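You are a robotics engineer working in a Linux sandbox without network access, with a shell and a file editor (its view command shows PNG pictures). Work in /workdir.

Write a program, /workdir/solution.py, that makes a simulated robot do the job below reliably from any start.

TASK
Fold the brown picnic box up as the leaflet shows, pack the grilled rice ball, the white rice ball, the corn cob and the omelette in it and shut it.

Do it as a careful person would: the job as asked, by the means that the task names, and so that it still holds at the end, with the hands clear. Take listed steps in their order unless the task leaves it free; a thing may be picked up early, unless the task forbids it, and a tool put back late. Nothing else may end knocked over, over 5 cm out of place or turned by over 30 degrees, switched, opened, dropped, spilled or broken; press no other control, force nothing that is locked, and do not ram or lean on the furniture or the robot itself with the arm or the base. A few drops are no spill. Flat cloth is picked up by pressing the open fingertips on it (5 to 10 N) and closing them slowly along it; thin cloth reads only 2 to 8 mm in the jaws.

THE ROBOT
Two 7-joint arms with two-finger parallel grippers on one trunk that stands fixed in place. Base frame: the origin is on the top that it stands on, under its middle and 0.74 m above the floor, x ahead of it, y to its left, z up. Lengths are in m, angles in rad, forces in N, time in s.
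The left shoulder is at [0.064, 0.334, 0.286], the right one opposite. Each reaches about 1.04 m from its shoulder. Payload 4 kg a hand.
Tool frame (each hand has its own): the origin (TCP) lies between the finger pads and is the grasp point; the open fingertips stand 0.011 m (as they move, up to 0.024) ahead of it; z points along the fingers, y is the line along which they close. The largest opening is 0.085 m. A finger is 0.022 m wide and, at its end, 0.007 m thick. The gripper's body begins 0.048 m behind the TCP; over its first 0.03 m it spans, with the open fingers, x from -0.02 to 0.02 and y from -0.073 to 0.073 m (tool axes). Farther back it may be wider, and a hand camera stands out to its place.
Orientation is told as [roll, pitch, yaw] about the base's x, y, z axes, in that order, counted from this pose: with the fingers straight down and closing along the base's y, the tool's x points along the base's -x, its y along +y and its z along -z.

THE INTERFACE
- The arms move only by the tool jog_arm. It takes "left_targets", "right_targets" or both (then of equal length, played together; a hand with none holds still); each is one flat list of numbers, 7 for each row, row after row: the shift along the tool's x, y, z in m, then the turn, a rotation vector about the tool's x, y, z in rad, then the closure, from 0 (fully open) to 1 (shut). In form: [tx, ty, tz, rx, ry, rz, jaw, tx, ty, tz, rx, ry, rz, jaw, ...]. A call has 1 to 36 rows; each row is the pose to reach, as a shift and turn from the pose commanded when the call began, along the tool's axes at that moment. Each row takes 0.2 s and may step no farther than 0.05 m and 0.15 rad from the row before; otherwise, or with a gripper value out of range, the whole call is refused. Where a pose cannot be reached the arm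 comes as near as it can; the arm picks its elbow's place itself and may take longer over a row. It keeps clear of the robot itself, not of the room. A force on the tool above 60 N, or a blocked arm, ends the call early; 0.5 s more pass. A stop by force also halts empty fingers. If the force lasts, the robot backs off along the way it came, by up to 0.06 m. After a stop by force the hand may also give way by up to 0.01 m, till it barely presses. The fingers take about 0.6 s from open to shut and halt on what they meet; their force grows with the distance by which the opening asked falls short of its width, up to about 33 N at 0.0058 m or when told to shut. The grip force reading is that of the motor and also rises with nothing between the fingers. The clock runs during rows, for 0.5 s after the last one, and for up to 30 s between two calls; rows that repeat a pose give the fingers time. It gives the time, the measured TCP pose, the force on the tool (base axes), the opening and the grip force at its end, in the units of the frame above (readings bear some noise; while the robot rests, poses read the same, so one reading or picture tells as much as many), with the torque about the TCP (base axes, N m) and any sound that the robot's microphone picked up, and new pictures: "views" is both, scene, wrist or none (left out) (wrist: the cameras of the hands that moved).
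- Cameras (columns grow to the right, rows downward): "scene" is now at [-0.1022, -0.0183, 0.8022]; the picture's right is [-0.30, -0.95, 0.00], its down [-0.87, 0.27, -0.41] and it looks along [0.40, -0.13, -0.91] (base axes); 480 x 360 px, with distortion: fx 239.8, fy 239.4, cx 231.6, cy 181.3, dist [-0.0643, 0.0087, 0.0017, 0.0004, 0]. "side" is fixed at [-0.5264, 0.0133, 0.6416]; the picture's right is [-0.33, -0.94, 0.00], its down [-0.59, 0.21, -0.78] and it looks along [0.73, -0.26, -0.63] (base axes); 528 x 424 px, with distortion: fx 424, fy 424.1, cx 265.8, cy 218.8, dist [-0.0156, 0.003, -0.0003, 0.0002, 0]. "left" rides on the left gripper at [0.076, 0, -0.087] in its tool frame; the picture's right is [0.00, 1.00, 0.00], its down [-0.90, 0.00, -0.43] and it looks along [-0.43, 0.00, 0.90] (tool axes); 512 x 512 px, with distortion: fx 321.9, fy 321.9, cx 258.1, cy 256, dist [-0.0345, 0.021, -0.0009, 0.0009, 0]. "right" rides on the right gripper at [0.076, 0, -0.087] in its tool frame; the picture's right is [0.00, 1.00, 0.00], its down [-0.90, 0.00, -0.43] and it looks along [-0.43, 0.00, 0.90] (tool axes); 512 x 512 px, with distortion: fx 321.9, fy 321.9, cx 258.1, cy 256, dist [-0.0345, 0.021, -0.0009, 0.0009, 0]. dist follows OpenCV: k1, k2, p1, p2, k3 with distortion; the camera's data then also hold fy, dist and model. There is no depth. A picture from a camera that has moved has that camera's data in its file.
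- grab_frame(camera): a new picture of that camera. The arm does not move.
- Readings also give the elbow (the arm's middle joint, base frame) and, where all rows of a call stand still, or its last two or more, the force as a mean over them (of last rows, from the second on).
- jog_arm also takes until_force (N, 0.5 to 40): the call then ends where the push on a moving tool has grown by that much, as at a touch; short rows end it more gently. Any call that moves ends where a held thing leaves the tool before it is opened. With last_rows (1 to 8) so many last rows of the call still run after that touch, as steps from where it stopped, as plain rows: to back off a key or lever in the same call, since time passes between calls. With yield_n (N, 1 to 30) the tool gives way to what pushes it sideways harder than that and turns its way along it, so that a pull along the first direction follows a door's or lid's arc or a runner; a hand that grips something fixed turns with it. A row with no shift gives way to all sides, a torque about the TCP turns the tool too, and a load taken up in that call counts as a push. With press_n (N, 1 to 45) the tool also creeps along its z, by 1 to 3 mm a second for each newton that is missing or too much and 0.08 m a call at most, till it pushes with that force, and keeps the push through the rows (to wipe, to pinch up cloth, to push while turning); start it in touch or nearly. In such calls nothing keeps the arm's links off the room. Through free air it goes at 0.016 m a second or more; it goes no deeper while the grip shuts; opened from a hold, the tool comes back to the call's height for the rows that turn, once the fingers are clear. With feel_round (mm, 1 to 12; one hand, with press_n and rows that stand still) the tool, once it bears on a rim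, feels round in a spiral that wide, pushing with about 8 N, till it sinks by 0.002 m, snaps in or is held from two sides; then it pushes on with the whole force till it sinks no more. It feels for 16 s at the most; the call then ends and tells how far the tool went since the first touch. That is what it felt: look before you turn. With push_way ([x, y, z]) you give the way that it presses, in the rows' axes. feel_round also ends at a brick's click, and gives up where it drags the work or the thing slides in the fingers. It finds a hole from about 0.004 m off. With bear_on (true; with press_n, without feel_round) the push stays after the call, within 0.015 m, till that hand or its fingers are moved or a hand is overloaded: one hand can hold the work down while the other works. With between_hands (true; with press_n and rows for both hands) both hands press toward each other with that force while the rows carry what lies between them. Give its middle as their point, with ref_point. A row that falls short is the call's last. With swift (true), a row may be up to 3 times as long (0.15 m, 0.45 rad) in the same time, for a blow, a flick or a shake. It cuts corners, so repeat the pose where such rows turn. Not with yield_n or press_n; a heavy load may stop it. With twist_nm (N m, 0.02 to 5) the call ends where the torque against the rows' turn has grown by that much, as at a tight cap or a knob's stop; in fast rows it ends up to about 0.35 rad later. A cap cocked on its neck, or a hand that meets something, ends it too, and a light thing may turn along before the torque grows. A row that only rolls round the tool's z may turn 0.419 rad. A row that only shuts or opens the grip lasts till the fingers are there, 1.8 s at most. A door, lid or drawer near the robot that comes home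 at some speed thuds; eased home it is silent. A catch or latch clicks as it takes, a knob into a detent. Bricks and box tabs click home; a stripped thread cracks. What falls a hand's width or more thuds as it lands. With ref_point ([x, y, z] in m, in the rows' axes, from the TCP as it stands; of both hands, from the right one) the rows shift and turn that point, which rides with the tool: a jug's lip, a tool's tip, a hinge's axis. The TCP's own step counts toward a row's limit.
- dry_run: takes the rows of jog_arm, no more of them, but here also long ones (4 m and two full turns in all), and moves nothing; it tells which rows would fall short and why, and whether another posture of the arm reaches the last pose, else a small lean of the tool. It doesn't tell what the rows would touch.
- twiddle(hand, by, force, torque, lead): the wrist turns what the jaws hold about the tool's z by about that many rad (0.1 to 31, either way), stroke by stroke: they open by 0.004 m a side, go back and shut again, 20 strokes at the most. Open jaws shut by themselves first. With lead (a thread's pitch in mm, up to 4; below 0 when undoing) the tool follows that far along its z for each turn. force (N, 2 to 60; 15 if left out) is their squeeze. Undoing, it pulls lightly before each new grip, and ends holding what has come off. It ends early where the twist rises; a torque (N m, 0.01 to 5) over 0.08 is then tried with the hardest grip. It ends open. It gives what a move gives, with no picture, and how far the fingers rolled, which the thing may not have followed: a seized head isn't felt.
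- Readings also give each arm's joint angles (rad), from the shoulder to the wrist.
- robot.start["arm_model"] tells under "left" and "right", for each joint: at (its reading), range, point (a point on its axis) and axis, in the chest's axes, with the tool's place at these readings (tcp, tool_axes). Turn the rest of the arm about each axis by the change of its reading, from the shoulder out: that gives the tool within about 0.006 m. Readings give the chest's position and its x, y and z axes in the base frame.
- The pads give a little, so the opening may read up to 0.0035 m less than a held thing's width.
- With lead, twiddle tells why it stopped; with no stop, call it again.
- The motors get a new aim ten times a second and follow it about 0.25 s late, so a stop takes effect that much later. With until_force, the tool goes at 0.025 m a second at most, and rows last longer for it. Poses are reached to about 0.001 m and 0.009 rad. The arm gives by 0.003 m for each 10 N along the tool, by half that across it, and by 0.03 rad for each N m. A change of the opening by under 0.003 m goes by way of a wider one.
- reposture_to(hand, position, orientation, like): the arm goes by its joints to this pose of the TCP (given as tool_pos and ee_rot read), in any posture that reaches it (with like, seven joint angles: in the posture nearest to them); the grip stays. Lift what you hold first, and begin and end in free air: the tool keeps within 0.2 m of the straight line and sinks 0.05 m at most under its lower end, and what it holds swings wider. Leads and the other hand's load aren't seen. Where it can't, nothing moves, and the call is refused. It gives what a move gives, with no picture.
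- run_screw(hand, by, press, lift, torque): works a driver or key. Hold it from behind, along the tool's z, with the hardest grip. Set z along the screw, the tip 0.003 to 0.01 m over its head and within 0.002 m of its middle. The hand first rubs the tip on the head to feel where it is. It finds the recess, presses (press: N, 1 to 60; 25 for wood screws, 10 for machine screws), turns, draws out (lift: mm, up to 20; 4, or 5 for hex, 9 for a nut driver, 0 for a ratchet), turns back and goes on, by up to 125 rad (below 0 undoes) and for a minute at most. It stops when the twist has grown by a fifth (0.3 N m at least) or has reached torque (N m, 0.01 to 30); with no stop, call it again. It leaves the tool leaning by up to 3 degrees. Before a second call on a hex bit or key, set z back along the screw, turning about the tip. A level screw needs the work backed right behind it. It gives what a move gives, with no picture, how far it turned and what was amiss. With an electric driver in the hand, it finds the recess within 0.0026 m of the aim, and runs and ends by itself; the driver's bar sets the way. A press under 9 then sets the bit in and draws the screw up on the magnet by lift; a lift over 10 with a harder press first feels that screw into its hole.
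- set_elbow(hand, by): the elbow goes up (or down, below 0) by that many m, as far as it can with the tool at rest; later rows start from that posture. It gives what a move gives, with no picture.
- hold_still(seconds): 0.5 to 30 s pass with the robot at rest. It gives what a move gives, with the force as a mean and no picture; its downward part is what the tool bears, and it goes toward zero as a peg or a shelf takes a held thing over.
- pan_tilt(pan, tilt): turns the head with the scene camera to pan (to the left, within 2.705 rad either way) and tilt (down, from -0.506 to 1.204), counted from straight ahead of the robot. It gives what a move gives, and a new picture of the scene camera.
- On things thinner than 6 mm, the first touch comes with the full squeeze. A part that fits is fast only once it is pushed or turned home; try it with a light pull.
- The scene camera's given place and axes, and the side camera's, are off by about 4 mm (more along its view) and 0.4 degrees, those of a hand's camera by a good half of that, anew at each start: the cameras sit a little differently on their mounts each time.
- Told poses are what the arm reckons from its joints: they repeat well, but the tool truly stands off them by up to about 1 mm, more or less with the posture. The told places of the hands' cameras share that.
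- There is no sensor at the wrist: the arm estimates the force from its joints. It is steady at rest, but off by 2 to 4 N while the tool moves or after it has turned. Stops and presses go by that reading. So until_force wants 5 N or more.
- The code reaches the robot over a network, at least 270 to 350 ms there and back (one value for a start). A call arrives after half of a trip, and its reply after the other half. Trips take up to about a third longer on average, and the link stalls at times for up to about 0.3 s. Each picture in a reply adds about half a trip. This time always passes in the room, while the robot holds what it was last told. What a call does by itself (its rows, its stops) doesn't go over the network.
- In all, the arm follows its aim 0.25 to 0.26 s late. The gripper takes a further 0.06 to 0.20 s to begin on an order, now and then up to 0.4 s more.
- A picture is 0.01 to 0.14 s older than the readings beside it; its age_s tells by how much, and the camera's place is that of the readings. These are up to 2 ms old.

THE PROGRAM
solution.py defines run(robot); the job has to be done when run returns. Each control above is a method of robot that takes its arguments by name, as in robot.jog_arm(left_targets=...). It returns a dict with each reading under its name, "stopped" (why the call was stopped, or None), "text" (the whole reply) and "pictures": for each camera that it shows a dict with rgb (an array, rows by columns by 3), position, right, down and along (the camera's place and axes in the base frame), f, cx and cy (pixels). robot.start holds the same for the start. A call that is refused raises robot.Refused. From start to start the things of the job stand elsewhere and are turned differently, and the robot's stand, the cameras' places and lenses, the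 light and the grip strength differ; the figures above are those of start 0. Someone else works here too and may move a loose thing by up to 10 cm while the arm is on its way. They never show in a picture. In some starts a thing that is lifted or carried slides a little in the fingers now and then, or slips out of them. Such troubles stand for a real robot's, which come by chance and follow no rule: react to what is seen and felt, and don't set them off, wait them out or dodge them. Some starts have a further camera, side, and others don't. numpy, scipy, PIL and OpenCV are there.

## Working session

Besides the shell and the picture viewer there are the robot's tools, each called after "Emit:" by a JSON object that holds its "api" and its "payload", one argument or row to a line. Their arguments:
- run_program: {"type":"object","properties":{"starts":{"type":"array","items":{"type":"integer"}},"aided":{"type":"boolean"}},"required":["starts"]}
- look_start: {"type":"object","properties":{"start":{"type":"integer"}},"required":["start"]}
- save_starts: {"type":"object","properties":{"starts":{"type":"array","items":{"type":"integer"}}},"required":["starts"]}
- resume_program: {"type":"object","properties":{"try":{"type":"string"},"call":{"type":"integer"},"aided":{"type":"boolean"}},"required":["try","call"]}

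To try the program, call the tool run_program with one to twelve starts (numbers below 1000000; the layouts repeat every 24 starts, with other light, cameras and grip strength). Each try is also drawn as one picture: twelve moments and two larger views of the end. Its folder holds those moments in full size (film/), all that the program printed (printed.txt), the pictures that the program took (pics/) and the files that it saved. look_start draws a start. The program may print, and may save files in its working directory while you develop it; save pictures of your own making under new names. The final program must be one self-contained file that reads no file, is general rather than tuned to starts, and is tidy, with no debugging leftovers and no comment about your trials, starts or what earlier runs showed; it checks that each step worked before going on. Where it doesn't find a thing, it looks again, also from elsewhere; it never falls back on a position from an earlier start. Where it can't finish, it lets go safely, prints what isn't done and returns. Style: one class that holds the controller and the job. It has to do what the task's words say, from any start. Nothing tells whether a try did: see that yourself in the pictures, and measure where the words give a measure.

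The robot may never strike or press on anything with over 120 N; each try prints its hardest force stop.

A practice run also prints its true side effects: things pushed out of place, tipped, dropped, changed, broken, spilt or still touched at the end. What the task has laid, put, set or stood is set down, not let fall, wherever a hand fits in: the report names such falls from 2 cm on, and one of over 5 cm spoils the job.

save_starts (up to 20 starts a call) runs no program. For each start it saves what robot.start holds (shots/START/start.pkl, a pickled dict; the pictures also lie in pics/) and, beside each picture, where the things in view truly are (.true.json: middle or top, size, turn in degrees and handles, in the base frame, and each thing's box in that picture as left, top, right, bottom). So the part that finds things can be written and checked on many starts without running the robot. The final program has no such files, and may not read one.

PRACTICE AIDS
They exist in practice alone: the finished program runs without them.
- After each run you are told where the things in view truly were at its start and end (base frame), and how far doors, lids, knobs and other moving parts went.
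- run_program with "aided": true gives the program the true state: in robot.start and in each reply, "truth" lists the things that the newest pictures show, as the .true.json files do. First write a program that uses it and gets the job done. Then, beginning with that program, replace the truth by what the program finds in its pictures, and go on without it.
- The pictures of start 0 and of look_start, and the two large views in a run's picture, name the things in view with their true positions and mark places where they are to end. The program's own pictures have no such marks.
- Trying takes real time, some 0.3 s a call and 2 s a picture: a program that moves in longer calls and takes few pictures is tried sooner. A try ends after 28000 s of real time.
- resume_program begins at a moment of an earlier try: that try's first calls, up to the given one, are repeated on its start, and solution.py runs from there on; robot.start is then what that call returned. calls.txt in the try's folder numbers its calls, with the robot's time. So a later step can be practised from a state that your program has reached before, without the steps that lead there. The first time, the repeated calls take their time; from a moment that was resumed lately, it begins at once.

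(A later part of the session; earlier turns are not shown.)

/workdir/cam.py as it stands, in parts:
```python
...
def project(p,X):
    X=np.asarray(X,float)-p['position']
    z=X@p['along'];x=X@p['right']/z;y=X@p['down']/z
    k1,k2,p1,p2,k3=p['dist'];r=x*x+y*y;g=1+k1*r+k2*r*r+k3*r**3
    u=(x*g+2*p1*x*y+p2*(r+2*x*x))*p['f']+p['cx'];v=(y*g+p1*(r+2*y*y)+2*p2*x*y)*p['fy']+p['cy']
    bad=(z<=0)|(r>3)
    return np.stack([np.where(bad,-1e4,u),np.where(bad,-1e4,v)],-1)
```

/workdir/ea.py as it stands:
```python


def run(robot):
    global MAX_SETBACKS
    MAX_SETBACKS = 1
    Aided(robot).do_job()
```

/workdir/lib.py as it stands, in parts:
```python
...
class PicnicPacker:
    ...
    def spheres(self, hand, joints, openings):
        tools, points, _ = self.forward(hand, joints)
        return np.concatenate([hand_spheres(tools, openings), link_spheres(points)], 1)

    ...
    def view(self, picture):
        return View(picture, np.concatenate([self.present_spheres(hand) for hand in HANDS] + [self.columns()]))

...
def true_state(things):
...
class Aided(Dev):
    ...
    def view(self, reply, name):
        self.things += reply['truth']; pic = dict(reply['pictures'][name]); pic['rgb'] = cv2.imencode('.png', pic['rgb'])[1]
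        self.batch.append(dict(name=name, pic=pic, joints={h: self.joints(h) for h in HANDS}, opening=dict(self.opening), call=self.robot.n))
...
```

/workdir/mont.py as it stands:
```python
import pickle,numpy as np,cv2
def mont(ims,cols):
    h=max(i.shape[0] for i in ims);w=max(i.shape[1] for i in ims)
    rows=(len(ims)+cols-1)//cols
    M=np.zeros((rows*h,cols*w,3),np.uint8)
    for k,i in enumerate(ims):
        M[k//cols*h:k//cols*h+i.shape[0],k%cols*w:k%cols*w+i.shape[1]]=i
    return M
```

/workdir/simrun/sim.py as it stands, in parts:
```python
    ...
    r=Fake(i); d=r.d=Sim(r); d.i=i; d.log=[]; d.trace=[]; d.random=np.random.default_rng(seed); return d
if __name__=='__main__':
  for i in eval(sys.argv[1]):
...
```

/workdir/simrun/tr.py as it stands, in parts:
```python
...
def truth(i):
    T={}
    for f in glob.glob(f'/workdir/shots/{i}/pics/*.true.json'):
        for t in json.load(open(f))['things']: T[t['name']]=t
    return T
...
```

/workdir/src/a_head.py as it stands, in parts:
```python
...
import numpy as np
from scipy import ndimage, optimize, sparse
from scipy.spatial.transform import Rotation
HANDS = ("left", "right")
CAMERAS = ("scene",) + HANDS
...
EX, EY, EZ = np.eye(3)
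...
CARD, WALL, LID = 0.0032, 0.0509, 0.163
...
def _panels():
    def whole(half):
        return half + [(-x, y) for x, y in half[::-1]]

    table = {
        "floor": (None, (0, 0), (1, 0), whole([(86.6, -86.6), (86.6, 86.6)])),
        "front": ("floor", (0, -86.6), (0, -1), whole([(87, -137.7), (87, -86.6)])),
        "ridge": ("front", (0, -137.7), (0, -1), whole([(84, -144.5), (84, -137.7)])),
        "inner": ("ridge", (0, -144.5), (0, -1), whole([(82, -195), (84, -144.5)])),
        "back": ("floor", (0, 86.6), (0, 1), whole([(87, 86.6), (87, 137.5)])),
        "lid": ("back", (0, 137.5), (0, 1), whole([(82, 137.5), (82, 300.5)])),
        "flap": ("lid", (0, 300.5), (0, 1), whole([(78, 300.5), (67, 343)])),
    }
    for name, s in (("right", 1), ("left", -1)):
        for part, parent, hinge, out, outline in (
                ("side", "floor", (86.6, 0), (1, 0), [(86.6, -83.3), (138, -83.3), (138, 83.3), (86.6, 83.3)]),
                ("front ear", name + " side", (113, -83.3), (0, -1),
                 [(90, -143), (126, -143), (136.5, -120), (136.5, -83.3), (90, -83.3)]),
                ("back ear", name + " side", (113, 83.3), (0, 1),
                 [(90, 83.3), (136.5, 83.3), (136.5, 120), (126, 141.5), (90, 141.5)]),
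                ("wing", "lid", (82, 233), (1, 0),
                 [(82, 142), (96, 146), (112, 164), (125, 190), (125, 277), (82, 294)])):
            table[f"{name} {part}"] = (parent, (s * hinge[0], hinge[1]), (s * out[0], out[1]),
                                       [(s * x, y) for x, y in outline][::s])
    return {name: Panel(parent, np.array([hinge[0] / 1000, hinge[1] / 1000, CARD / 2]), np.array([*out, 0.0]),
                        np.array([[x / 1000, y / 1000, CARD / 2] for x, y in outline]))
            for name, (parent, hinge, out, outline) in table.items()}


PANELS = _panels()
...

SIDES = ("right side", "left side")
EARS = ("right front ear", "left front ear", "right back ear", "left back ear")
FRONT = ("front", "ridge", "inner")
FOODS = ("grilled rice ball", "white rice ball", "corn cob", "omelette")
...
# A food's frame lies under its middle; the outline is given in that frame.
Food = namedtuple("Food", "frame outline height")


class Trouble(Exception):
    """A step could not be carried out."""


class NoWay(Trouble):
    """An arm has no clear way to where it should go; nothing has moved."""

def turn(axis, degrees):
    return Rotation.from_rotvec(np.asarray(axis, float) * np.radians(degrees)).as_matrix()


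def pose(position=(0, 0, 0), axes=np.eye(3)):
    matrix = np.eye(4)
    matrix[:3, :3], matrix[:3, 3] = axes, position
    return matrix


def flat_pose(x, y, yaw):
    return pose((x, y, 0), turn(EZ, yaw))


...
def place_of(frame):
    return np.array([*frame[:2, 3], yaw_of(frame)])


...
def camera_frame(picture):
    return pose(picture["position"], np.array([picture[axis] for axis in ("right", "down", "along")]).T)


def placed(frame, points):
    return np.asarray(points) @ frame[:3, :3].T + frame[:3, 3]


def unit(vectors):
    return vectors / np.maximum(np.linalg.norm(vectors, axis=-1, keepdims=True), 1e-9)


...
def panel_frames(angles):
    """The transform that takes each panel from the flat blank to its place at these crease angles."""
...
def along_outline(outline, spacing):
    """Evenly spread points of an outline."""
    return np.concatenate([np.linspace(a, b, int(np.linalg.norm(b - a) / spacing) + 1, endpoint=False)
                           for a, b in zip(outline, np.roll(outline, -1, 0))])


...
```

```bash
cd /workdir; cat > lk.py <<'EOF'
import pickle,numpy as np,cv2,glob,sys
from mont import mont
def load(run):
    D=pickle.load(open(glob.glob(f'/workdir/runs/{run}/looks.pkl')[0],'rb'))
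    return D
def rgb(v): return cv2.imdecode(v['pic']['rgb'],1)
def sheet(ims,cols,size,labels=None,out='v/a.png'):
    o=[]
    for k,i in enumerate(ims):
        if i.ndim==2: i=np.dstack([i]*3)
        s=size/max(i.shape[:2]); i=cv2.resize(np.ascontiguousarray(i[...,::-1]).astype(np.uint8),None,fx=s,fy=s,interpolation=cv2.INTER_AREA if s<1 else cv2.INTER_CUBIC)
        if labels: cv2.putText(i,str(labels[k]),(3,12),0,.42,(0,0,255),1)
        o.append(i)
    cv2.imwrite('/workdir/'+out,mont(o,cols))
if __name__=='__main__':
    D=load(sys.argv[1]); R=D['record']; ims=[];lab=[]
    for n in eval(sys.argv[2]):
        for v in R[n]['views']:
            if len(sys.argv)>5 and v['name'][0] not in sys.argv[5]: continue
            ims.append(rgb(v)); lab.append(f"{n} {R[n]['what'][:4]} {R[n]['step']} {v['name'][0]}")
    sheet(ims,int(sys.argv[3]),int(sys.argv[4]),lab)
EOF
python3 lk.py 055_start9 "[0,1,2]" 4 380
```

```text
(no output)
```

View /workdir/v/a.png

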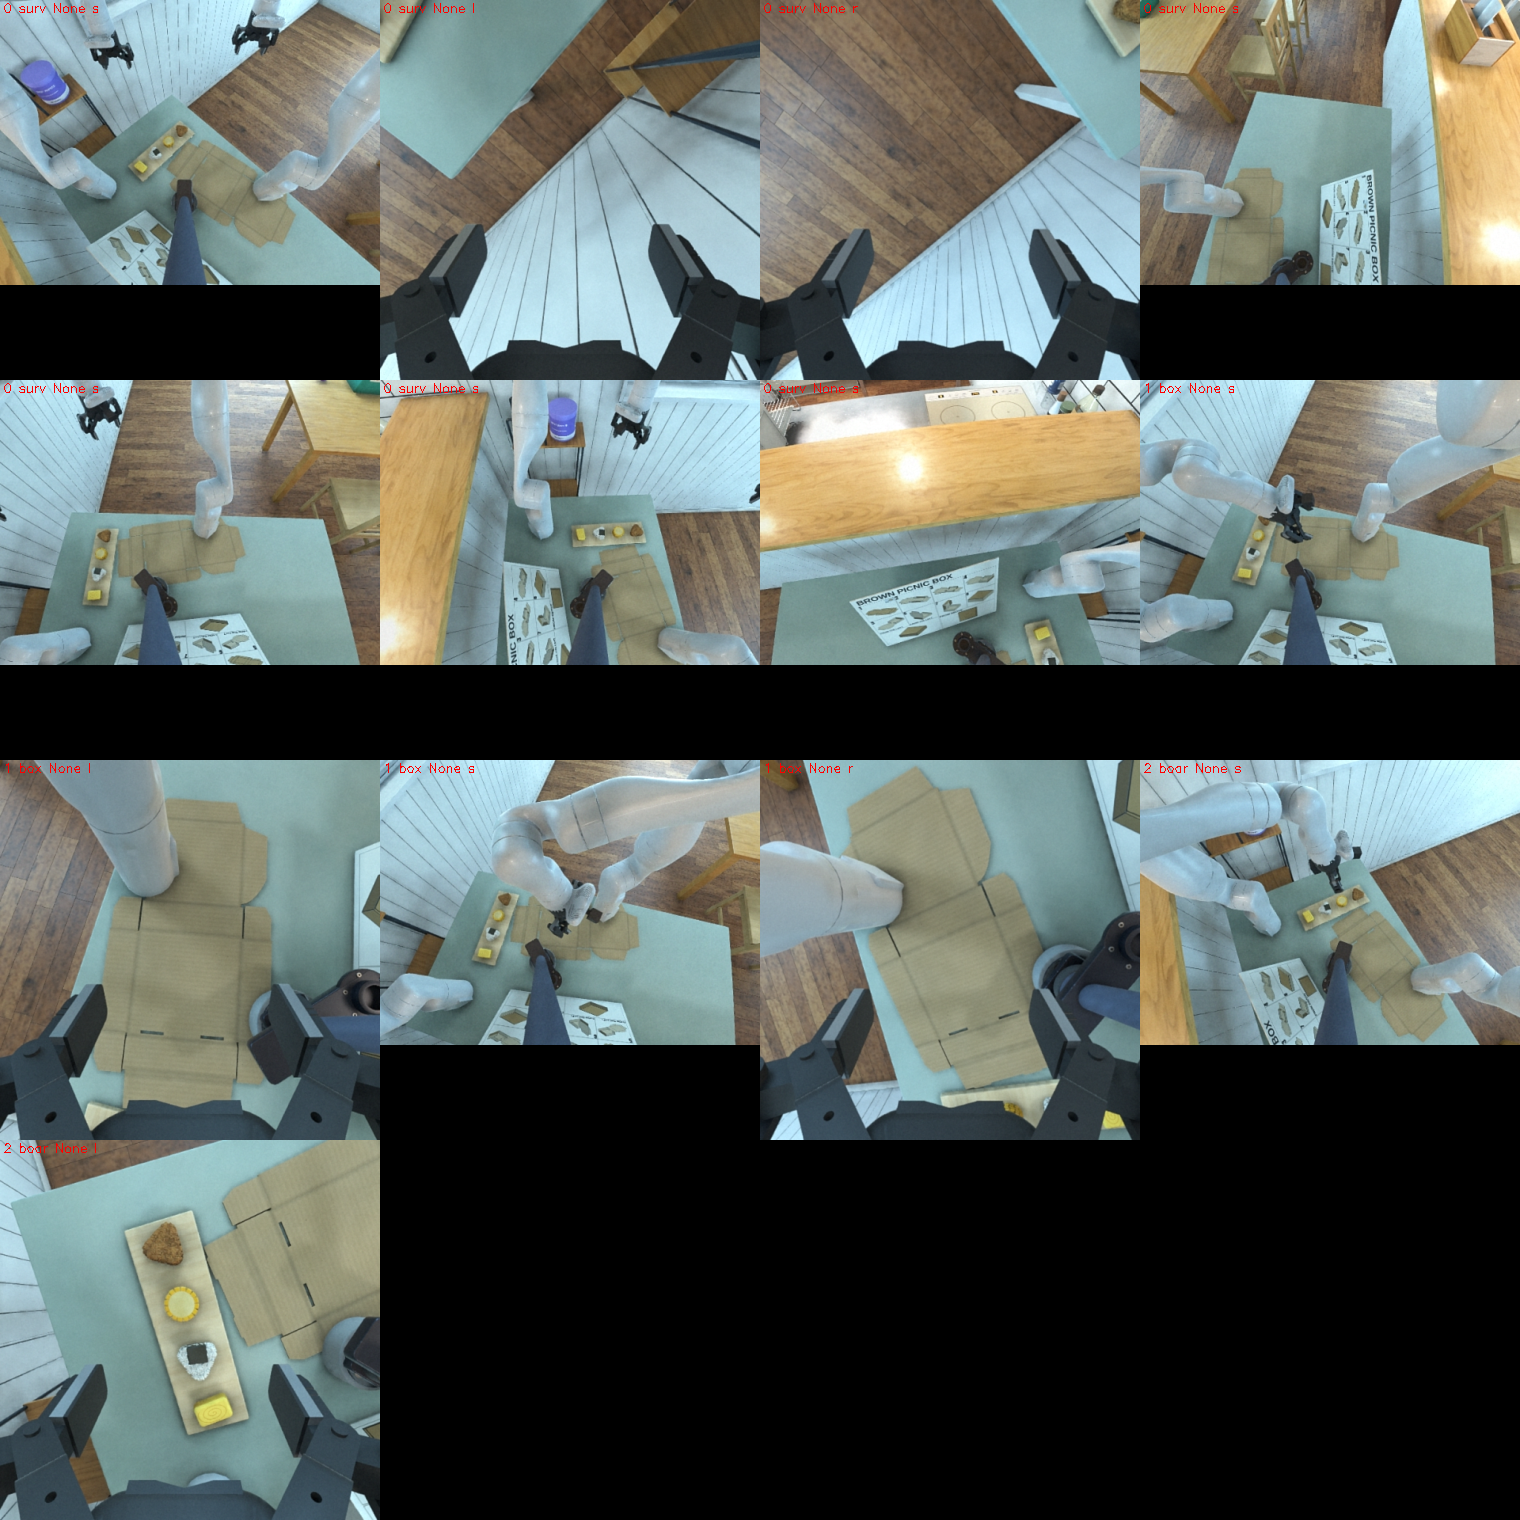

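```bash
cd /workdir; python3 - <<'EOF'
from lk import *
D=load('055_start2'); R=D['record']; ims=[];lab=[]
for n,r in enumerate(R):
    if r['step'] in ('right side','left back ear','inner','front','flap','back','corn cob','lid'):
        for v in r['views']:
            if v['name']!='scene': ims.append(rgb(v)); lab.append(f"{n} {r['what'][:4]} {r['step']} {v['name'][0]}")
sheet(ims,8,200,lab)
EOF
```

```text
(no output)
```

View /workdir/v/a.png

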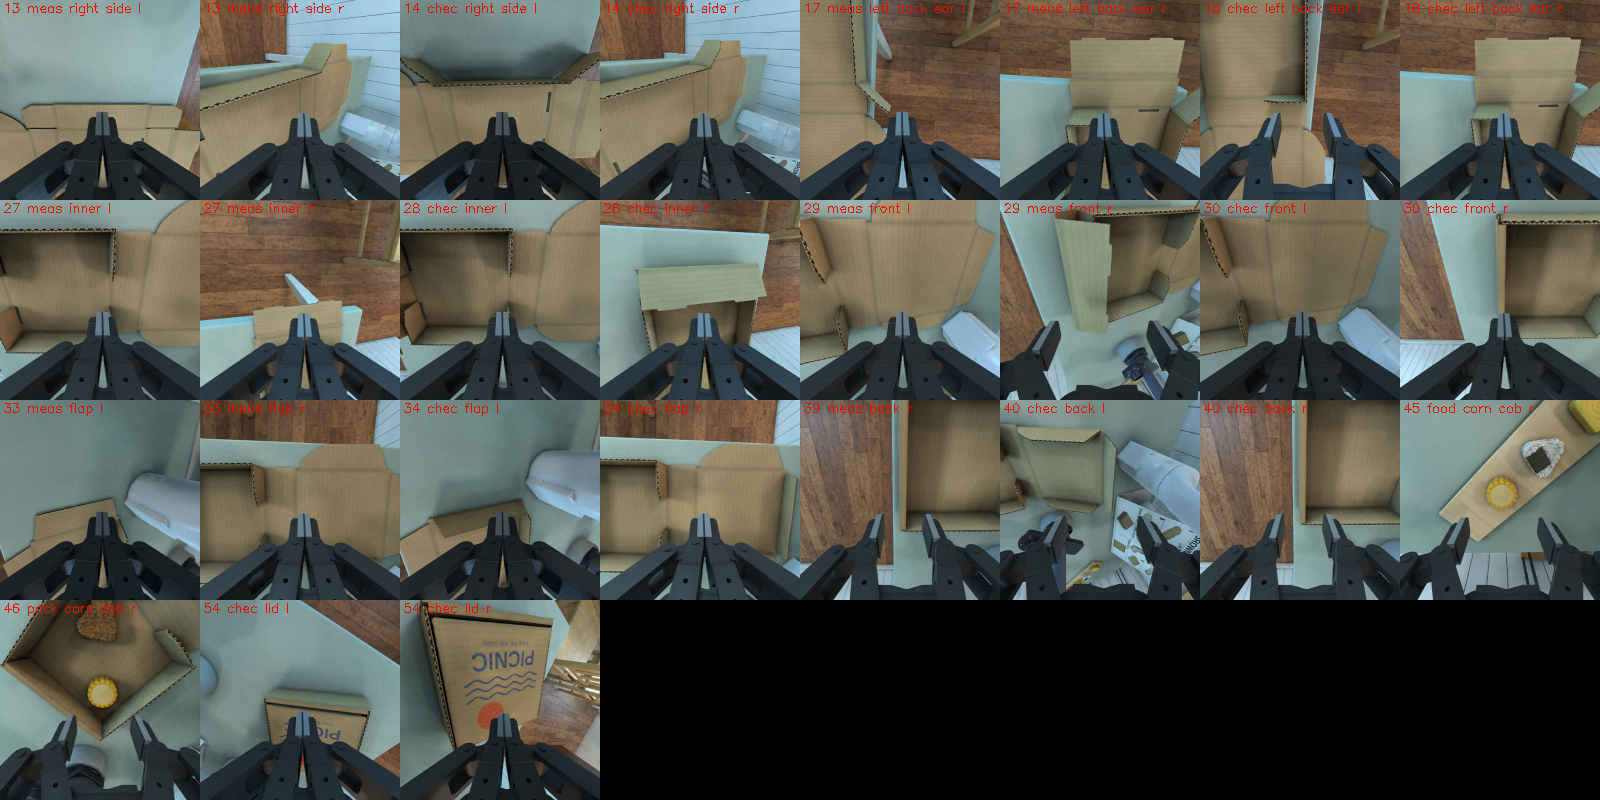

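```bash
cd /workdir; export OMP_NUM_THREADS=1; python3 - <<'EOF'
from lk import *; from lib import *; from cam import project
ims=[]
for run,n,k in (('051_start5',1,1),('051_start18',1,3)):
    D=load(run); r=D['record'][n]; v=r['views'][k]; im=rgb(v); S=2.6
    xs=np.arange(-150,150,1/S); ys=np.arange(355,-210,-1/S); G=np.stack(np.meshgrid(xs,ys,3.2),-1)[:,:,0]/1000
    uv=project(v['pic'],placed(r['box'],G)).astype(np.float32); top=cv2.remap(im,uv,None,cv2.INTER_CUBIC)
    for p in PANELS.values():
        for q in along_outline(p.outline,.008)*1000: cv2.circle(top,(int(round((q[0]+150)*S)),int(round((355-q[1])*S))),1,(255,0,0),-1)
    ims.append(top)
sheet(ims,2,1469)
EOF
```

```text
(no output)
```

View /workdir/v/a.png

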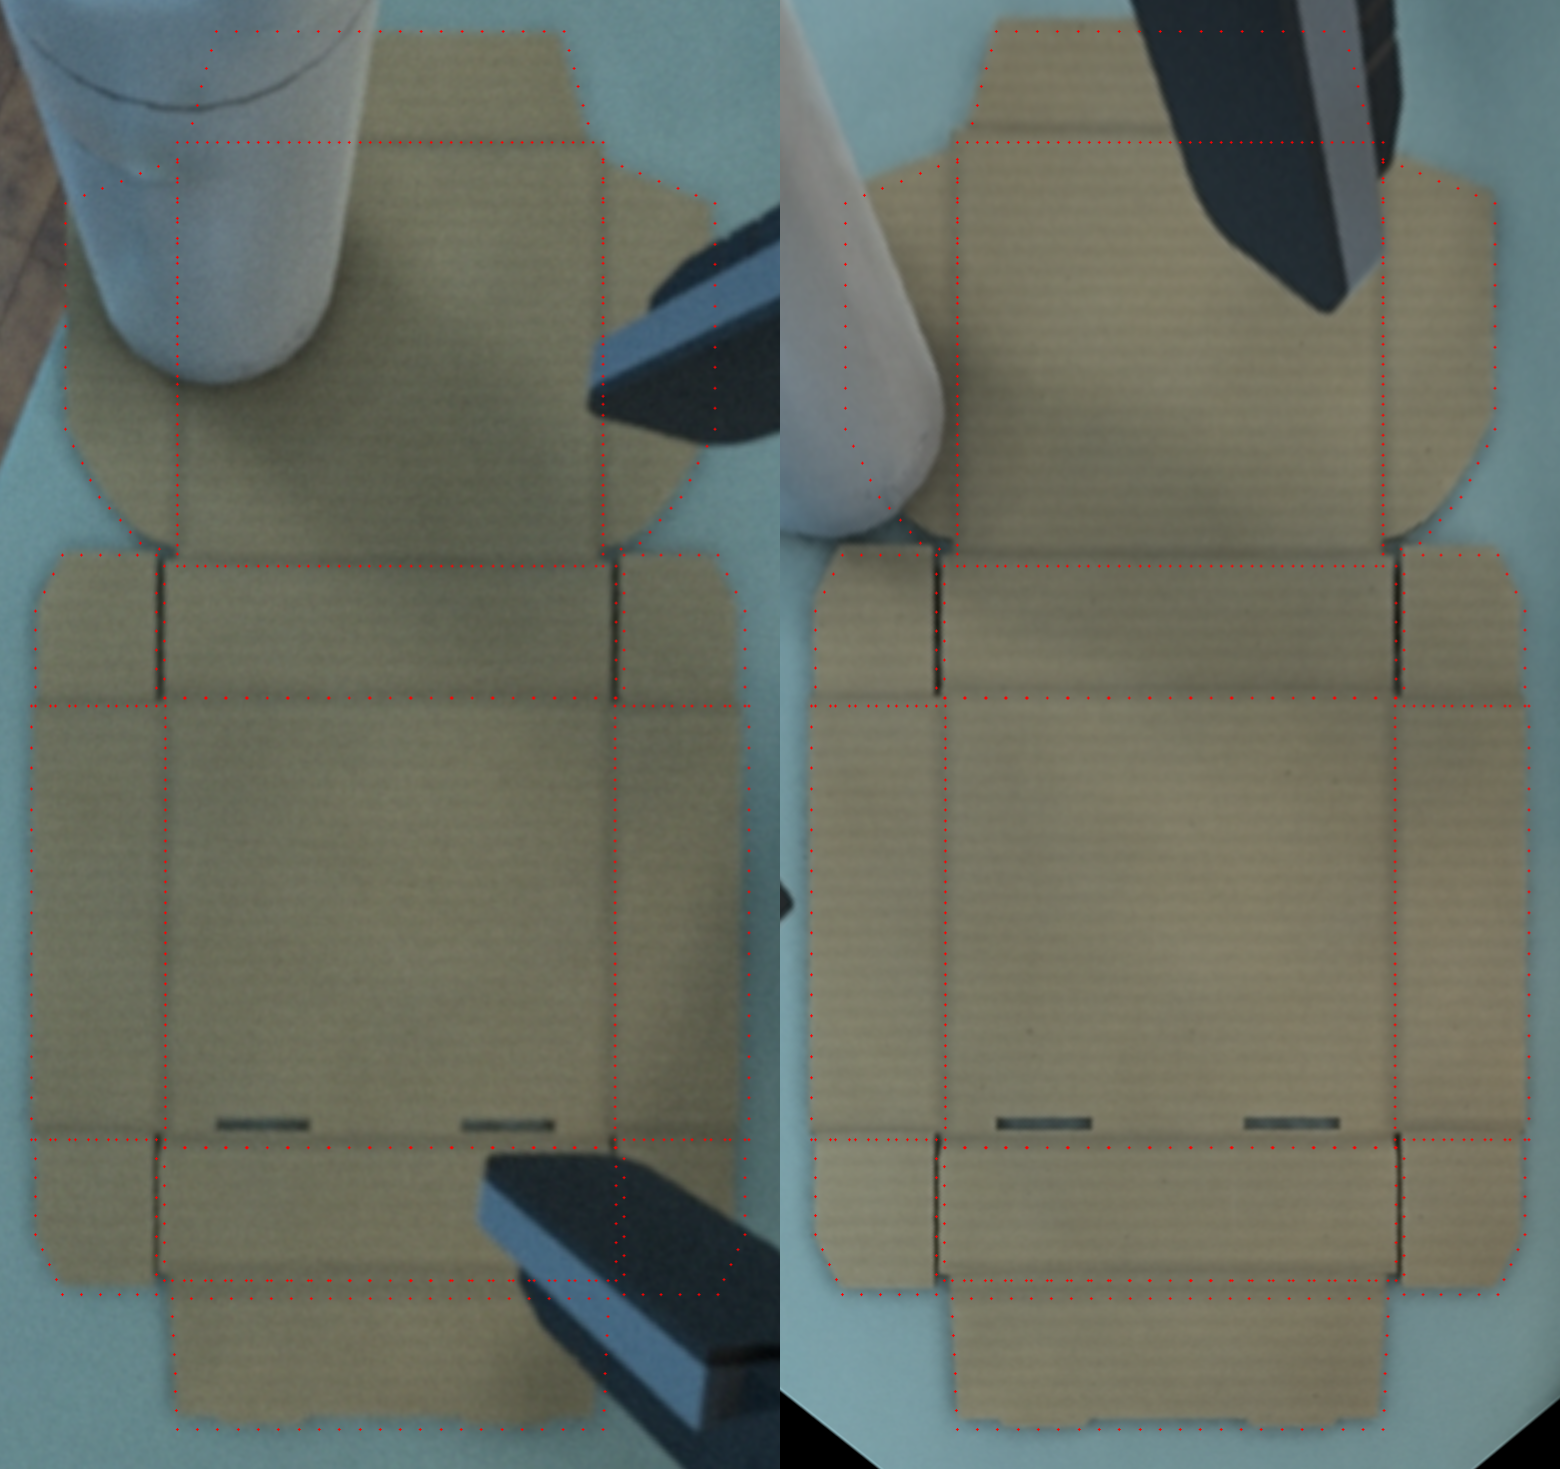

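```bash
cd /workdir; export OMP_NUM_THREADS=1; python3 - <<'EOF'
from lib import *; from tr import truth
import collections
A=collections.defaultdict(list)
for i in range(24):
    T=truth(i); box,_,_=true_state(list(T.values()))
    for n,t in T.items():
        if n.startswith('brown') and 'size' in t and 'centre' in t: A[n[17:]].append(np.r_[placed(np.linalg.inv(box),t['centre'])[:2],t['size']]*1000)
        elif 'size' in t and 'centre' in t: A[n].append(np.array(t['size'])*1000)
for n,a in A.items(): print(n,len(a),np.mean(a,0).round(1))
print(truth(5)['grilled rice ball']); print(truth(5)['leaflet'])
EOF
python3 - <<'EOF'
from lk import *
ims=[]
for run,n,k in (('055_start9',0,3),('055_start2',0,0),('051_start13',0,0),('055_start9',2,1),('055_start2',45,0),('055_start2',46,-1),('055_start2',28,-1)):
    im=rgb(load(run)['record'][n]['views'][k]); L=np.log(cv2.GaussianBlur(im.astype(np.float32),(0,0),.7)+8)
    ims.append([im,np.clip(128+200*(L[...,0]-L[...,2]),0,255),np.clip(128+500*(L[...,1]-L[...,0]/2-L[...,2]/2),0,255)])
sheet([i[k] for k in range(3) for i in ims],7,228)
EOF
```

```text
 24 [  0.1   0.  173.  173.    3. ]
grilled rice ball 24 [55. 50. 26.]
white rice ball 24 [55. 50. 26.]
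corn cob 24 [47. 47. 27.]
omelette 24 [52. 34. 22.]
leaflet 22 [420. 193. 265.]
lid 13 [109. 107.  16.]
purple wipes tub 15 [102. 102. 118.]
pale serving board 22 [100. 320.  12.]
{'name': 'grilled rice ball', 'centre': [0.591, -0.538, 0.025], 'size': [0.055, 0.05, 0.026], 'yaw': 5.0, 'tilt': 0, 'foot_top_z': [0.012, 0.038]}
{'name': 'leaflet', 'centre': [0.484, -0.069, 0.133], 'size': [0.42, 0.193, 0.265], 'yaw': -47.0, 'tilt': 0, 'foot_top_z': [0.0, 0.265], 'box': [84, -7, 521, 402]}
```

View /workdir/v/a.png

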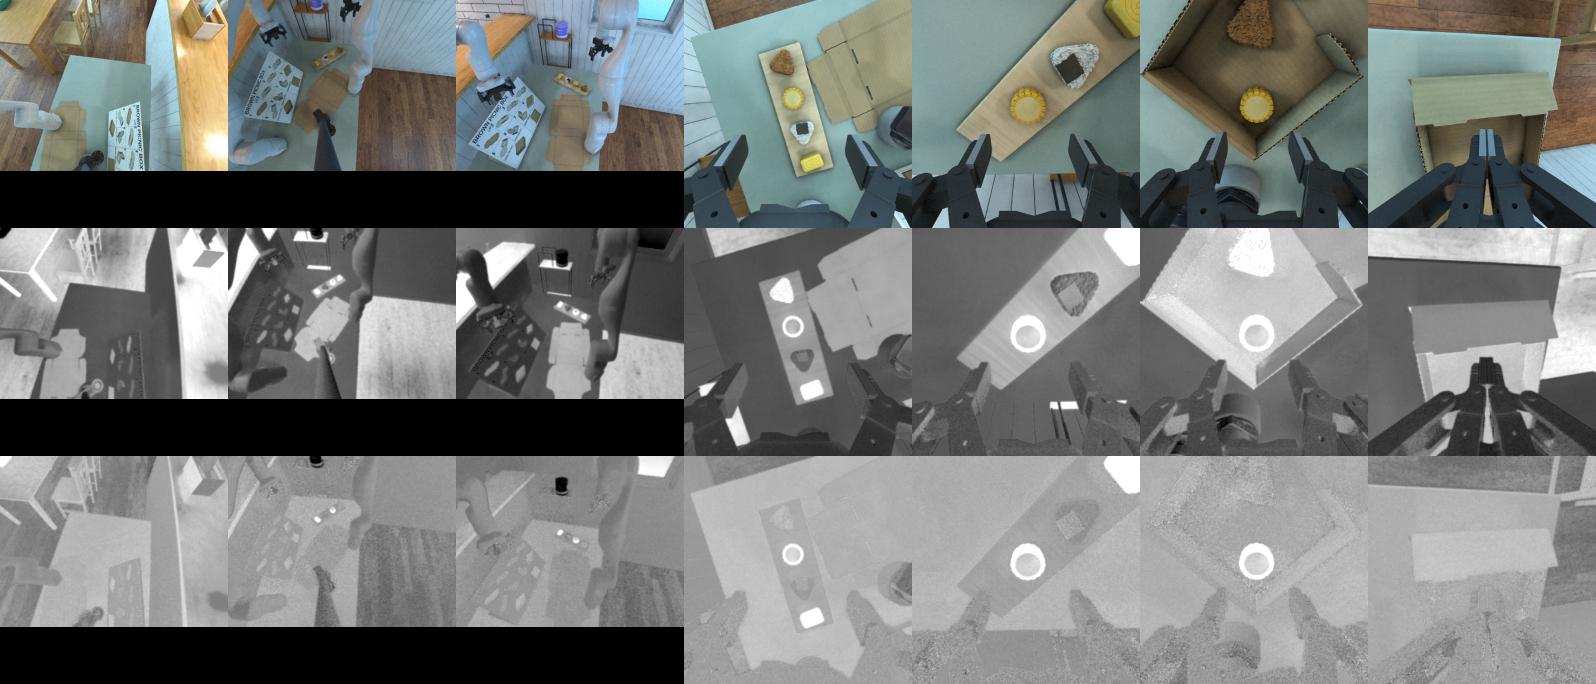

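```bash
cd /workdir; cat > src/b_sight.py <<'EOF'

def prism(frame, outline, thickness):
    """The planes (normal, offset) that bound a convex slab; its two faces come first."""
    sides = unit(np.cross(np.roll(outline, -1, 0) - outline, EZ))
    normals = np.concatenate([[EZ, -EZ], sides]) @ frame[:3, :3].T
    points = placed(frame, np.concatenate([outline[0] + np.outer([.5, -.5], EZ * thickness), outline]))
    return np.column_stack([normals, (normals * points).sum(1)])


def first_hits(eye, rays, solids):
    """For each ray: how far it runs, the normal that it meets, and whether that is on a cut edge."""
    planes = np.array([np.resize(solid, (max(map(len, solids)), 4)) for solid in solids], np.float32)
    slopes = (rays.astype(np.float32) @ planes.reshape(-1, 4)[:, :3].T).reshape(len(rays), *planes.shape[:2]) + 1e-9
    runs = (planes[..., 3] - planes[..., :3] @ eye.astype(np.float32)) / slopes
    entries = np.where(slopes < 0, runs, -9)
    run = entries.max(2)
    run[(run > np.where(slopes > 0, runs, 9).min(2)) | (run < 0)] = 9
    solid = run.argmin(1)
    plane = entries[np.arange(len(rays)), solid].argmax(1)
    return run.min(1), planes[solid, plane, :3], (plane > 1) & (run.min(1) < 9)


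def make_view(name, picture, spheres):
    """A view from a picture; the spheres cover the parts of the robot."""
    lens = np.array([[picture["f"], 0, picture["cx"]], [0, picture.get("fy", picture["f"]), picture["cy"]], [0, 0, 1]])
    rgb = cv2.undistort(np.float32(picture["rgb"]), lens, np.array(picture.get("dist", np.zeros(5)), float))
    red, green, blue = np.log(cv2.GaussianBlur(rgb, (0, 0), 0.8) + 8).transpose(2, 0, 1)
    frame = camera_frame(picture)
    rows, columns = np.indices(red.shape)[:, 2::4, 2::4]
    rays = unit(np.stack([columns, rows, np.ones_like(rows)], -1) @ np.linalg.inv(lens).T)
    local = placed(np.linalg.inv(frame), spheres[:, :3])
    tangents = (local ** 2).sum(1) - (spheres[:, 3] * 1.1) ** 2
    hidden = (rays @ local[tangents > 0].T > np.sqrt(tangents[tangents > 0])).any(-1)
    clear = cv2.resize(np.float32(~hidden), red.shape[::-1], interpolation=cv2.INTER_NEAREST)
    return View(name, frame, lens, np.dstack([(red + green + blue) / 3, red - blue, green - (red + blue) / 2]), clear)


def pixels(view, points):
    local = (points - view.frame[:3, 3]) @ (view.frame[:3, :3] @ view.lens.T)
    return local[..., :2] / np.maximum(local[..., 2:], 1e-6)


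def sampled(image, places):
    """The image's values at these pixel places; zero outside it."""
    flat = np.float32(np.clip(places, -9, 9999)).reshape(-1, 2)
    grid = np.resize(flat, (len(flat) // 1000 + 1, 1000, 2))
    values = cv2.remap(image, grid, None, cv2.INTER_LINEAR).reshape((-1,) + image.shape[2:])
    return values[:len(flat)].reshape(places.shape[:-1] + image.shape[2:])


def nudged(view, error):
    """The view with its camera shifted and turned (degrees) in its own axes."""
    return view._replace(frame=view.frame @ pose(error[:3], turn(error[3:], 1)))


def _rims():
    """Points along both rims of all edges of the flat blank: their panels, places and directions."""
    rims = [(number, a + (b - a) * (k + .5) / count + EZ * side * CARD / 2, unit(b - a))
            for number, panel in enumerate(PANELS.values()) for a, b in zip(panel.outline, np.roll(panel.outline, -1, 0))
            for count in [round(np.linalg.norm(b - a) / 0.012)] for k in range(count) for side in (1, -1)]
    return [np.array(values) for values in zip(*rims)]


RIM_PANEL, RIM_POINT, RIM_WAY = _rims()


def rim_points(box, angles, flat=RIM_POINT):
    frames = (box @ np.array(list(panel_frames(angles).values())))[RIM_PANEL]
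    return np.einsum("nij,nj->ni", frames[:, :3, :3], flat) + frames[:, :3, 3]


def card_edges(view, box, angles):
    """The rim points that should show as edges, each with how much like that edge the picture is across it."""
    eye, points = view.frame[:3, 3], rim_points(box, angles)
    across = unit(np.cross(rim_points(box, angles, RIM_POINT + RIM_WAY) - points, points - eye))
    which = np.flatnonzero(sampled(view.clear, pixels(view, points)) > .99)
    points, across = points[which], across[which]
    solids = [prism(box @ frame, PANELS[name].outline, CARD) for name, frame in panel_frames(angles).items()]
    (run_a, normal_a, cut_a), (run_b, normal_b, cut_b) = (
        first_hits(eye, unit(points + side * across - eye), solids) for side in (-.0005, .0005))
    distance = np.linalg.norm(points - eye, axis=1)
    shows = (np.abs(np.minimum(run_a, run_b) - distance) < .003) & ((np.abs(run_a - run_b) > .008) | (cut_a != cut_b))
    places = pixels(view, points[shows, None] + across[shows, None] * OFFSETS[:, None])
    shades = sampled(np.dstack([view.shades[..., :2], view.clear]), places)
    step = np.linalg.norm(places[:, 1] - places[:, 0], axis=1)[:, None]
    lighter, warmer = (np.gradient(shades[..., k], axis=1) / step for k in (0, 1))
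    to_light, to_warm = (cut_a * 1.0 - cut_b)[shows, None], ((run_b < 9) * 1.0 - (run_a < 9))[shows, None]
    slope = (np.maximum(to_warm * warmer, 0) + np.where(to_light, np.maximum(to_light * lighter, 0), np.abs(lighter))
             * np.where(to_warm, 0.3, 0.8)) * (ndimage.minimum_filter1d(shades[..., 2], 3) > .999)
    likeness = slope ** 2 / (ndimage.maximum_filter1d(slope, 13) ** 2 + 0.035 ** 2)
    return Edges(which[shows], places[:, len(OFFSETS) // 2], (places[:, 1] - places[:, 0]) / step ** 2 * (OFFSETS[1] - OFFSETS[0]),
                 distance[shows] / view.lens[0, 0], likeness)


def matched(edges):
    """How well each edge is found where it should be, from 0 to 1."""
    return (edges.likeness * np.exp(-(OFFSETS / (0.0015 + edges.grain[:, None] / 2)) ** 2)).max(1, initial=0)


def fit_box(views, box, angles, errors, trust):
    """Fit the place of the box, its crease angles and the errors of the cameras to the edges in the views.

    Trust is the information matrix of the camera errors that are given; the fit holds the new one.
    """
    names = list(angles)
    first = 3 + len(names)
    prior = np.concatenate([place_of(box), list(angles.values()), errors.ravel(), np.zeros(6 * len(views))])
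    belief = linalg.block_diag(np.diag(np.array([.02, .02, 8] + [4] * len(names)) ** -2.0), trust,
                               np.diag(np.tile(POSE_DOUBT, len(views)) ** -2.0))

    def scene(state):
        own = state[first + errors.size:].reshape(-1, 6)
        shared = dict(zip(CAMERAS, state[first:].reshape(-1, 6)))
        return ([nudged(view, shared[view.name] + error) for view, error in zip(views, own)],
                flat_pose(*state[:3]), dict(zip(names, state[3:first])))

    def offsets(state):
        seen, *shape = scene(state)
        points = rim_points(*shape)
        return np.concatenate([((pixels(view, points[e.which]) - e.places) * e.gauge).sum(1) for view, e in zip(seen, edges)])

    state, steps = prior, np.diag(np.diag(belief) ** -.5 / 100)
    for reaches in ((.006, .005, .004, .003), (.003, .002, .002, .0015), (.0015, .001, .001, .001), ()):
        seen, *shape = scene(state)
        edges = [card_edges(view, *shape) for view in seen]
        if not reaches:
            break
        likeness, grain = np.concatenate([e.likeness for e in edges]) ** 2, np.concatenate([e.grain for e in edges])
        origin, slopes = state, np.array([offsets(state + step) / step.sum() for step in steps]).T
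        for reach in np.repeat(reaches, 2):
            widths = np.hypot(reach, grain)[:, None]
            odds = likeness * np.exp(-((OFFSETS - (slopes @ (state - origin))[:, None]) / widths) ** 2 / 2) + 1e-9
            weighted = slopes.T * odds.max(1) / (0.003 + 3 * grain) ** 2
            information = belief + weighted @ slopes
            state = origin + np.linalg.solve(information, weighted @ (odds @ OFFSETS / odds.sum(1)) + belief @ (prior - origin))
    spread, shared = np.linalg.inv(information), slice(first, first + errors.size)
    return Fit(*shape, state[shared].reshape(errors.shape), np.linalg.inv(spread[shared, shared]),
               np.sqrt(np.diag(spread)[:3]), np.concatenate([[0], *map(matched, edges)]).mean(), seen)

EOF
python3 - <<'EOF'
p='/workdir/src/a_head.py'; s=open(p).read()
s=s.replace("from scipy import ndimage, optimize, sparse","from scipy import linalg, ndimage, optimize, sparse")
s=s.replace('''whole([(82, -195), (84, -144.5)])''','''whole([(82, -191.5), (84, -144.5)])''')
s=s.replace('''                ("front ear", name''','''                ("tab", "inner", (49, -191.5), (0, -1), [(34, -195), (64, -195), (66, -191.5), (32, -191.5)]),
                ("front ear", name''')
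s=s.replace('''FRONT = ("front", "ridge", "inner")''','''FRONT = ("front", "ridge", "inner", "right tab", "left tab")''')
s=s.replace('''
SIDES = ("right side"''','''
# How far the told places of the cameras may be off (m, degrees): for good, and from one posture to the next.
CAMERA_DOUBT = np.outer([1, .6, .6], [.004, .004, .006, .4, .4, .4])
POSE_DOUBT = np.array([.0005, .0005, .0005, .06, .06, .06])
OFFSETS = np.linspace(-.014, .014, 71)
POST = np.array([[0, 0, .03, .055], [.05, 0, .08, .035], [-.06, 0, .08, .045]]
                + [[-.231 * (z - .06), 0, z, .019] for z in np.arange(.1, .7, .015)])

SIDES = ("right side"''')
s=s.replace('''Food = namedtuple("Food", "frame outline height")
''','''Food = namedtuple("Food", "frame outline height")
# A view is an undistorted picture. Its shades are the lightness, the warmth and the greenness of each pixel;
# clear tells where the robot is not in the way.
View = namedtuple("View", "name frame lens shades clear")
# Edges of the card in a view: the rim points, their pixels, metres across the edge per pixel of shift, the size of
# a pixel there, and the likeness to an edge at each of the offsets.
Edges = namedtuple("Edges", "which places gauge grain likeness")
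Fit = namedtuple("Fit", "box angles errors trust doubt match views")
''')
open(p,'w').write(s)
EOF
./mk ea.py; cat > pv.py <<'EOF'
from lib import *; from lk import *
class Off:
    def __init__(s,run):
        s.D=load(run); s.R=s.D['record']; st=dict(s.D['start']); st['pictures']={v['name']:v['pic'] for v in s.R[0]['views'][:3]}
        s.d=PicnicPacker(type('R',(),{'start':st})()); s.i=int(run.split('start')[1])%24
    def views(s,n):
        d=s.d; return [make_view(v['name'],{**v['pic'],'rgb':rgb(v)},np.concatenate([d.spheres(h,v['joints'][h][None],v['opening'][h])[0] for h in HANDS]+[d.columns(),POST])) for v in s.R[n]['views']]
    def nominal(s,n): return {k:v for k,v in s.R[n]['angles'].items() if abs(v)>3}
def colour(v):
    l,w,g=v.shades.transpose(2,0,1); m=l-g/3; return np.clip(np.exp(np.dstack([m+w/2,m+g,m-w/2]))-8,0,255)*(.6+.4*v.clear[...,None])
def overlay(v,box,angles,k=1):
    im=cv2.resize(colour(v).astype(np.uint8),None,fx=k,fy=k,interpolation=cv2.INTER_CUBIC); e=card_edges(v,box,angles)
    for p,m in zip(e.places,matched(e)): cv2.circle(im,tuple((((p+.5)*k-.5)*16).round().astype(int).tolist()),20,(int(255*(1-m)),int(255*m),0),-1,cv2.LINE_AA,4)
    return im
RUNS=['051_start5','051_start13','051_start18','055_start2','055_start9']
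EOF
cat > t7.py <<'EOF'
from pv import *
rng=np.random.default_rng(0)
for run in sys.argv[1:]:
    o=Off(run); err=np.zeros((3,6)); trust=np.diag(CAMERA_DOUBT.ravel()**-2.); out=[]; t=time.time()
    for n,r in enumerate(o.R):
        if r['box'] is None or r['what'] in('survey','food','board'): continue
        f=fit_box(o.views(n),flat_pose(*(place_of(r['box'])+rng.normal(size=3)*[.003,.003,.8])),o.nominal(n),err,trust); err,trust=f.errors,f.trust
        e=place_of(np.linalg.inv(r['box'])@f.box)*[1000,1000,1]; out.append(np.r_[e,f.match])
        if np.abs(e/[2,2,.7]).max()>1 or f.match<.5: print(' ',n,r['what'],r['step'],[v.name[0] for v in f.views],e.round(1),(f.doubt*[1000,1000,1]).round(1),round(f.match,2))
    out=np.array(out); print(run,len(out),'median',np.median(out,0).round(2),'mad',np.median(abs(out),0).round(2),'t',round((time.time()-t)/len(out),2)); print((err*[1000,1000,1000,1,1,1]).round(2))
EOF
export OMP_NUM_THREADS=1 OPENBLAS_NUM_THREADS=1; python3 t7.py 051_start5 055_start2; cat /tmp/simall.txt
```

```text
  19 end None ['s', 'r'] [ 0.3 -0.4  0.2] [2.3 2.4 0.7] 0.47
051_start5 17 median [ 0.07 -0.35  0.01  0.63] mad [0.29 0.4  0.1  0.63] t 0.26
[[ 0.2  -1.83 -2.3   0.22  0.08  0.04]
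 [-1.04  0.92 -2.84 -0.   -0.01 -0.08]
 [ 0.02  0.42  4.16 -0.02 -0.01  0.13]]
  35 measure None ['s', 'l'] [1.8 1.1 0.7] [2.5 2.1 0.8] 0.52
  37 measure left wing ['s', 'l', 'r'] [2.3 1.5 0.6] [1.9 1.2 0.5] 0.61
  39 measure back ['s', 'r'] [ 0.6 -7.6 -0.2] [2.7 2.9 0.9] 0.46
  41 measure None ['s', 'r'] [2.8 3.  0.2] [2.7 2.6 0.8] 0.49
  42 measure None ['s', 'r'] [1.3 1.6 0.3] [2.7 3.3 0.8] 0.45
  44 packed grilled rice ball ['s', 'r'] [1.9 1.5 0.1] [2.3 2.3 0.8] 0.49
  46 packed corn cob ['s', 'r'] [1.5 0.8 0.2] [2.1 2.3 0.7] 0.49
  48 packed white rice ball ['s', 'r'] [ 1.5  1.8 -0. ] [2.  3.3 0.7] 0.49
  50 packed omelette ['s', 'r'] [ 1.3  1.  -0.1] [2.5 2.  0.9] 0.49
  51 measure None ['s', 'r'] [1.7 2.3 0.2] [2.  2.8 0.7] 0.44
  52 measure None ['s', 'r'] [1.5 2.4 0.3] [2.1 2.9 0.7] 0.42
  53 measure lid ['s'] [1.  3.  0.3] [3.  3.4 1. ] 0.41
055_start2 48 median [0.77 0.49 0.12 0.58] mad [0.81 0.76 0.18 0.58] t 0.23
[[ 0.59  0.68 -1.82 -0.33  0.06  0.06]
 [-0.73  0.32  0.2  -0.02 -0.01 -0.08]
 [-2.34 -1.19 -0.34  0.08  0.02 -0.01]]
```

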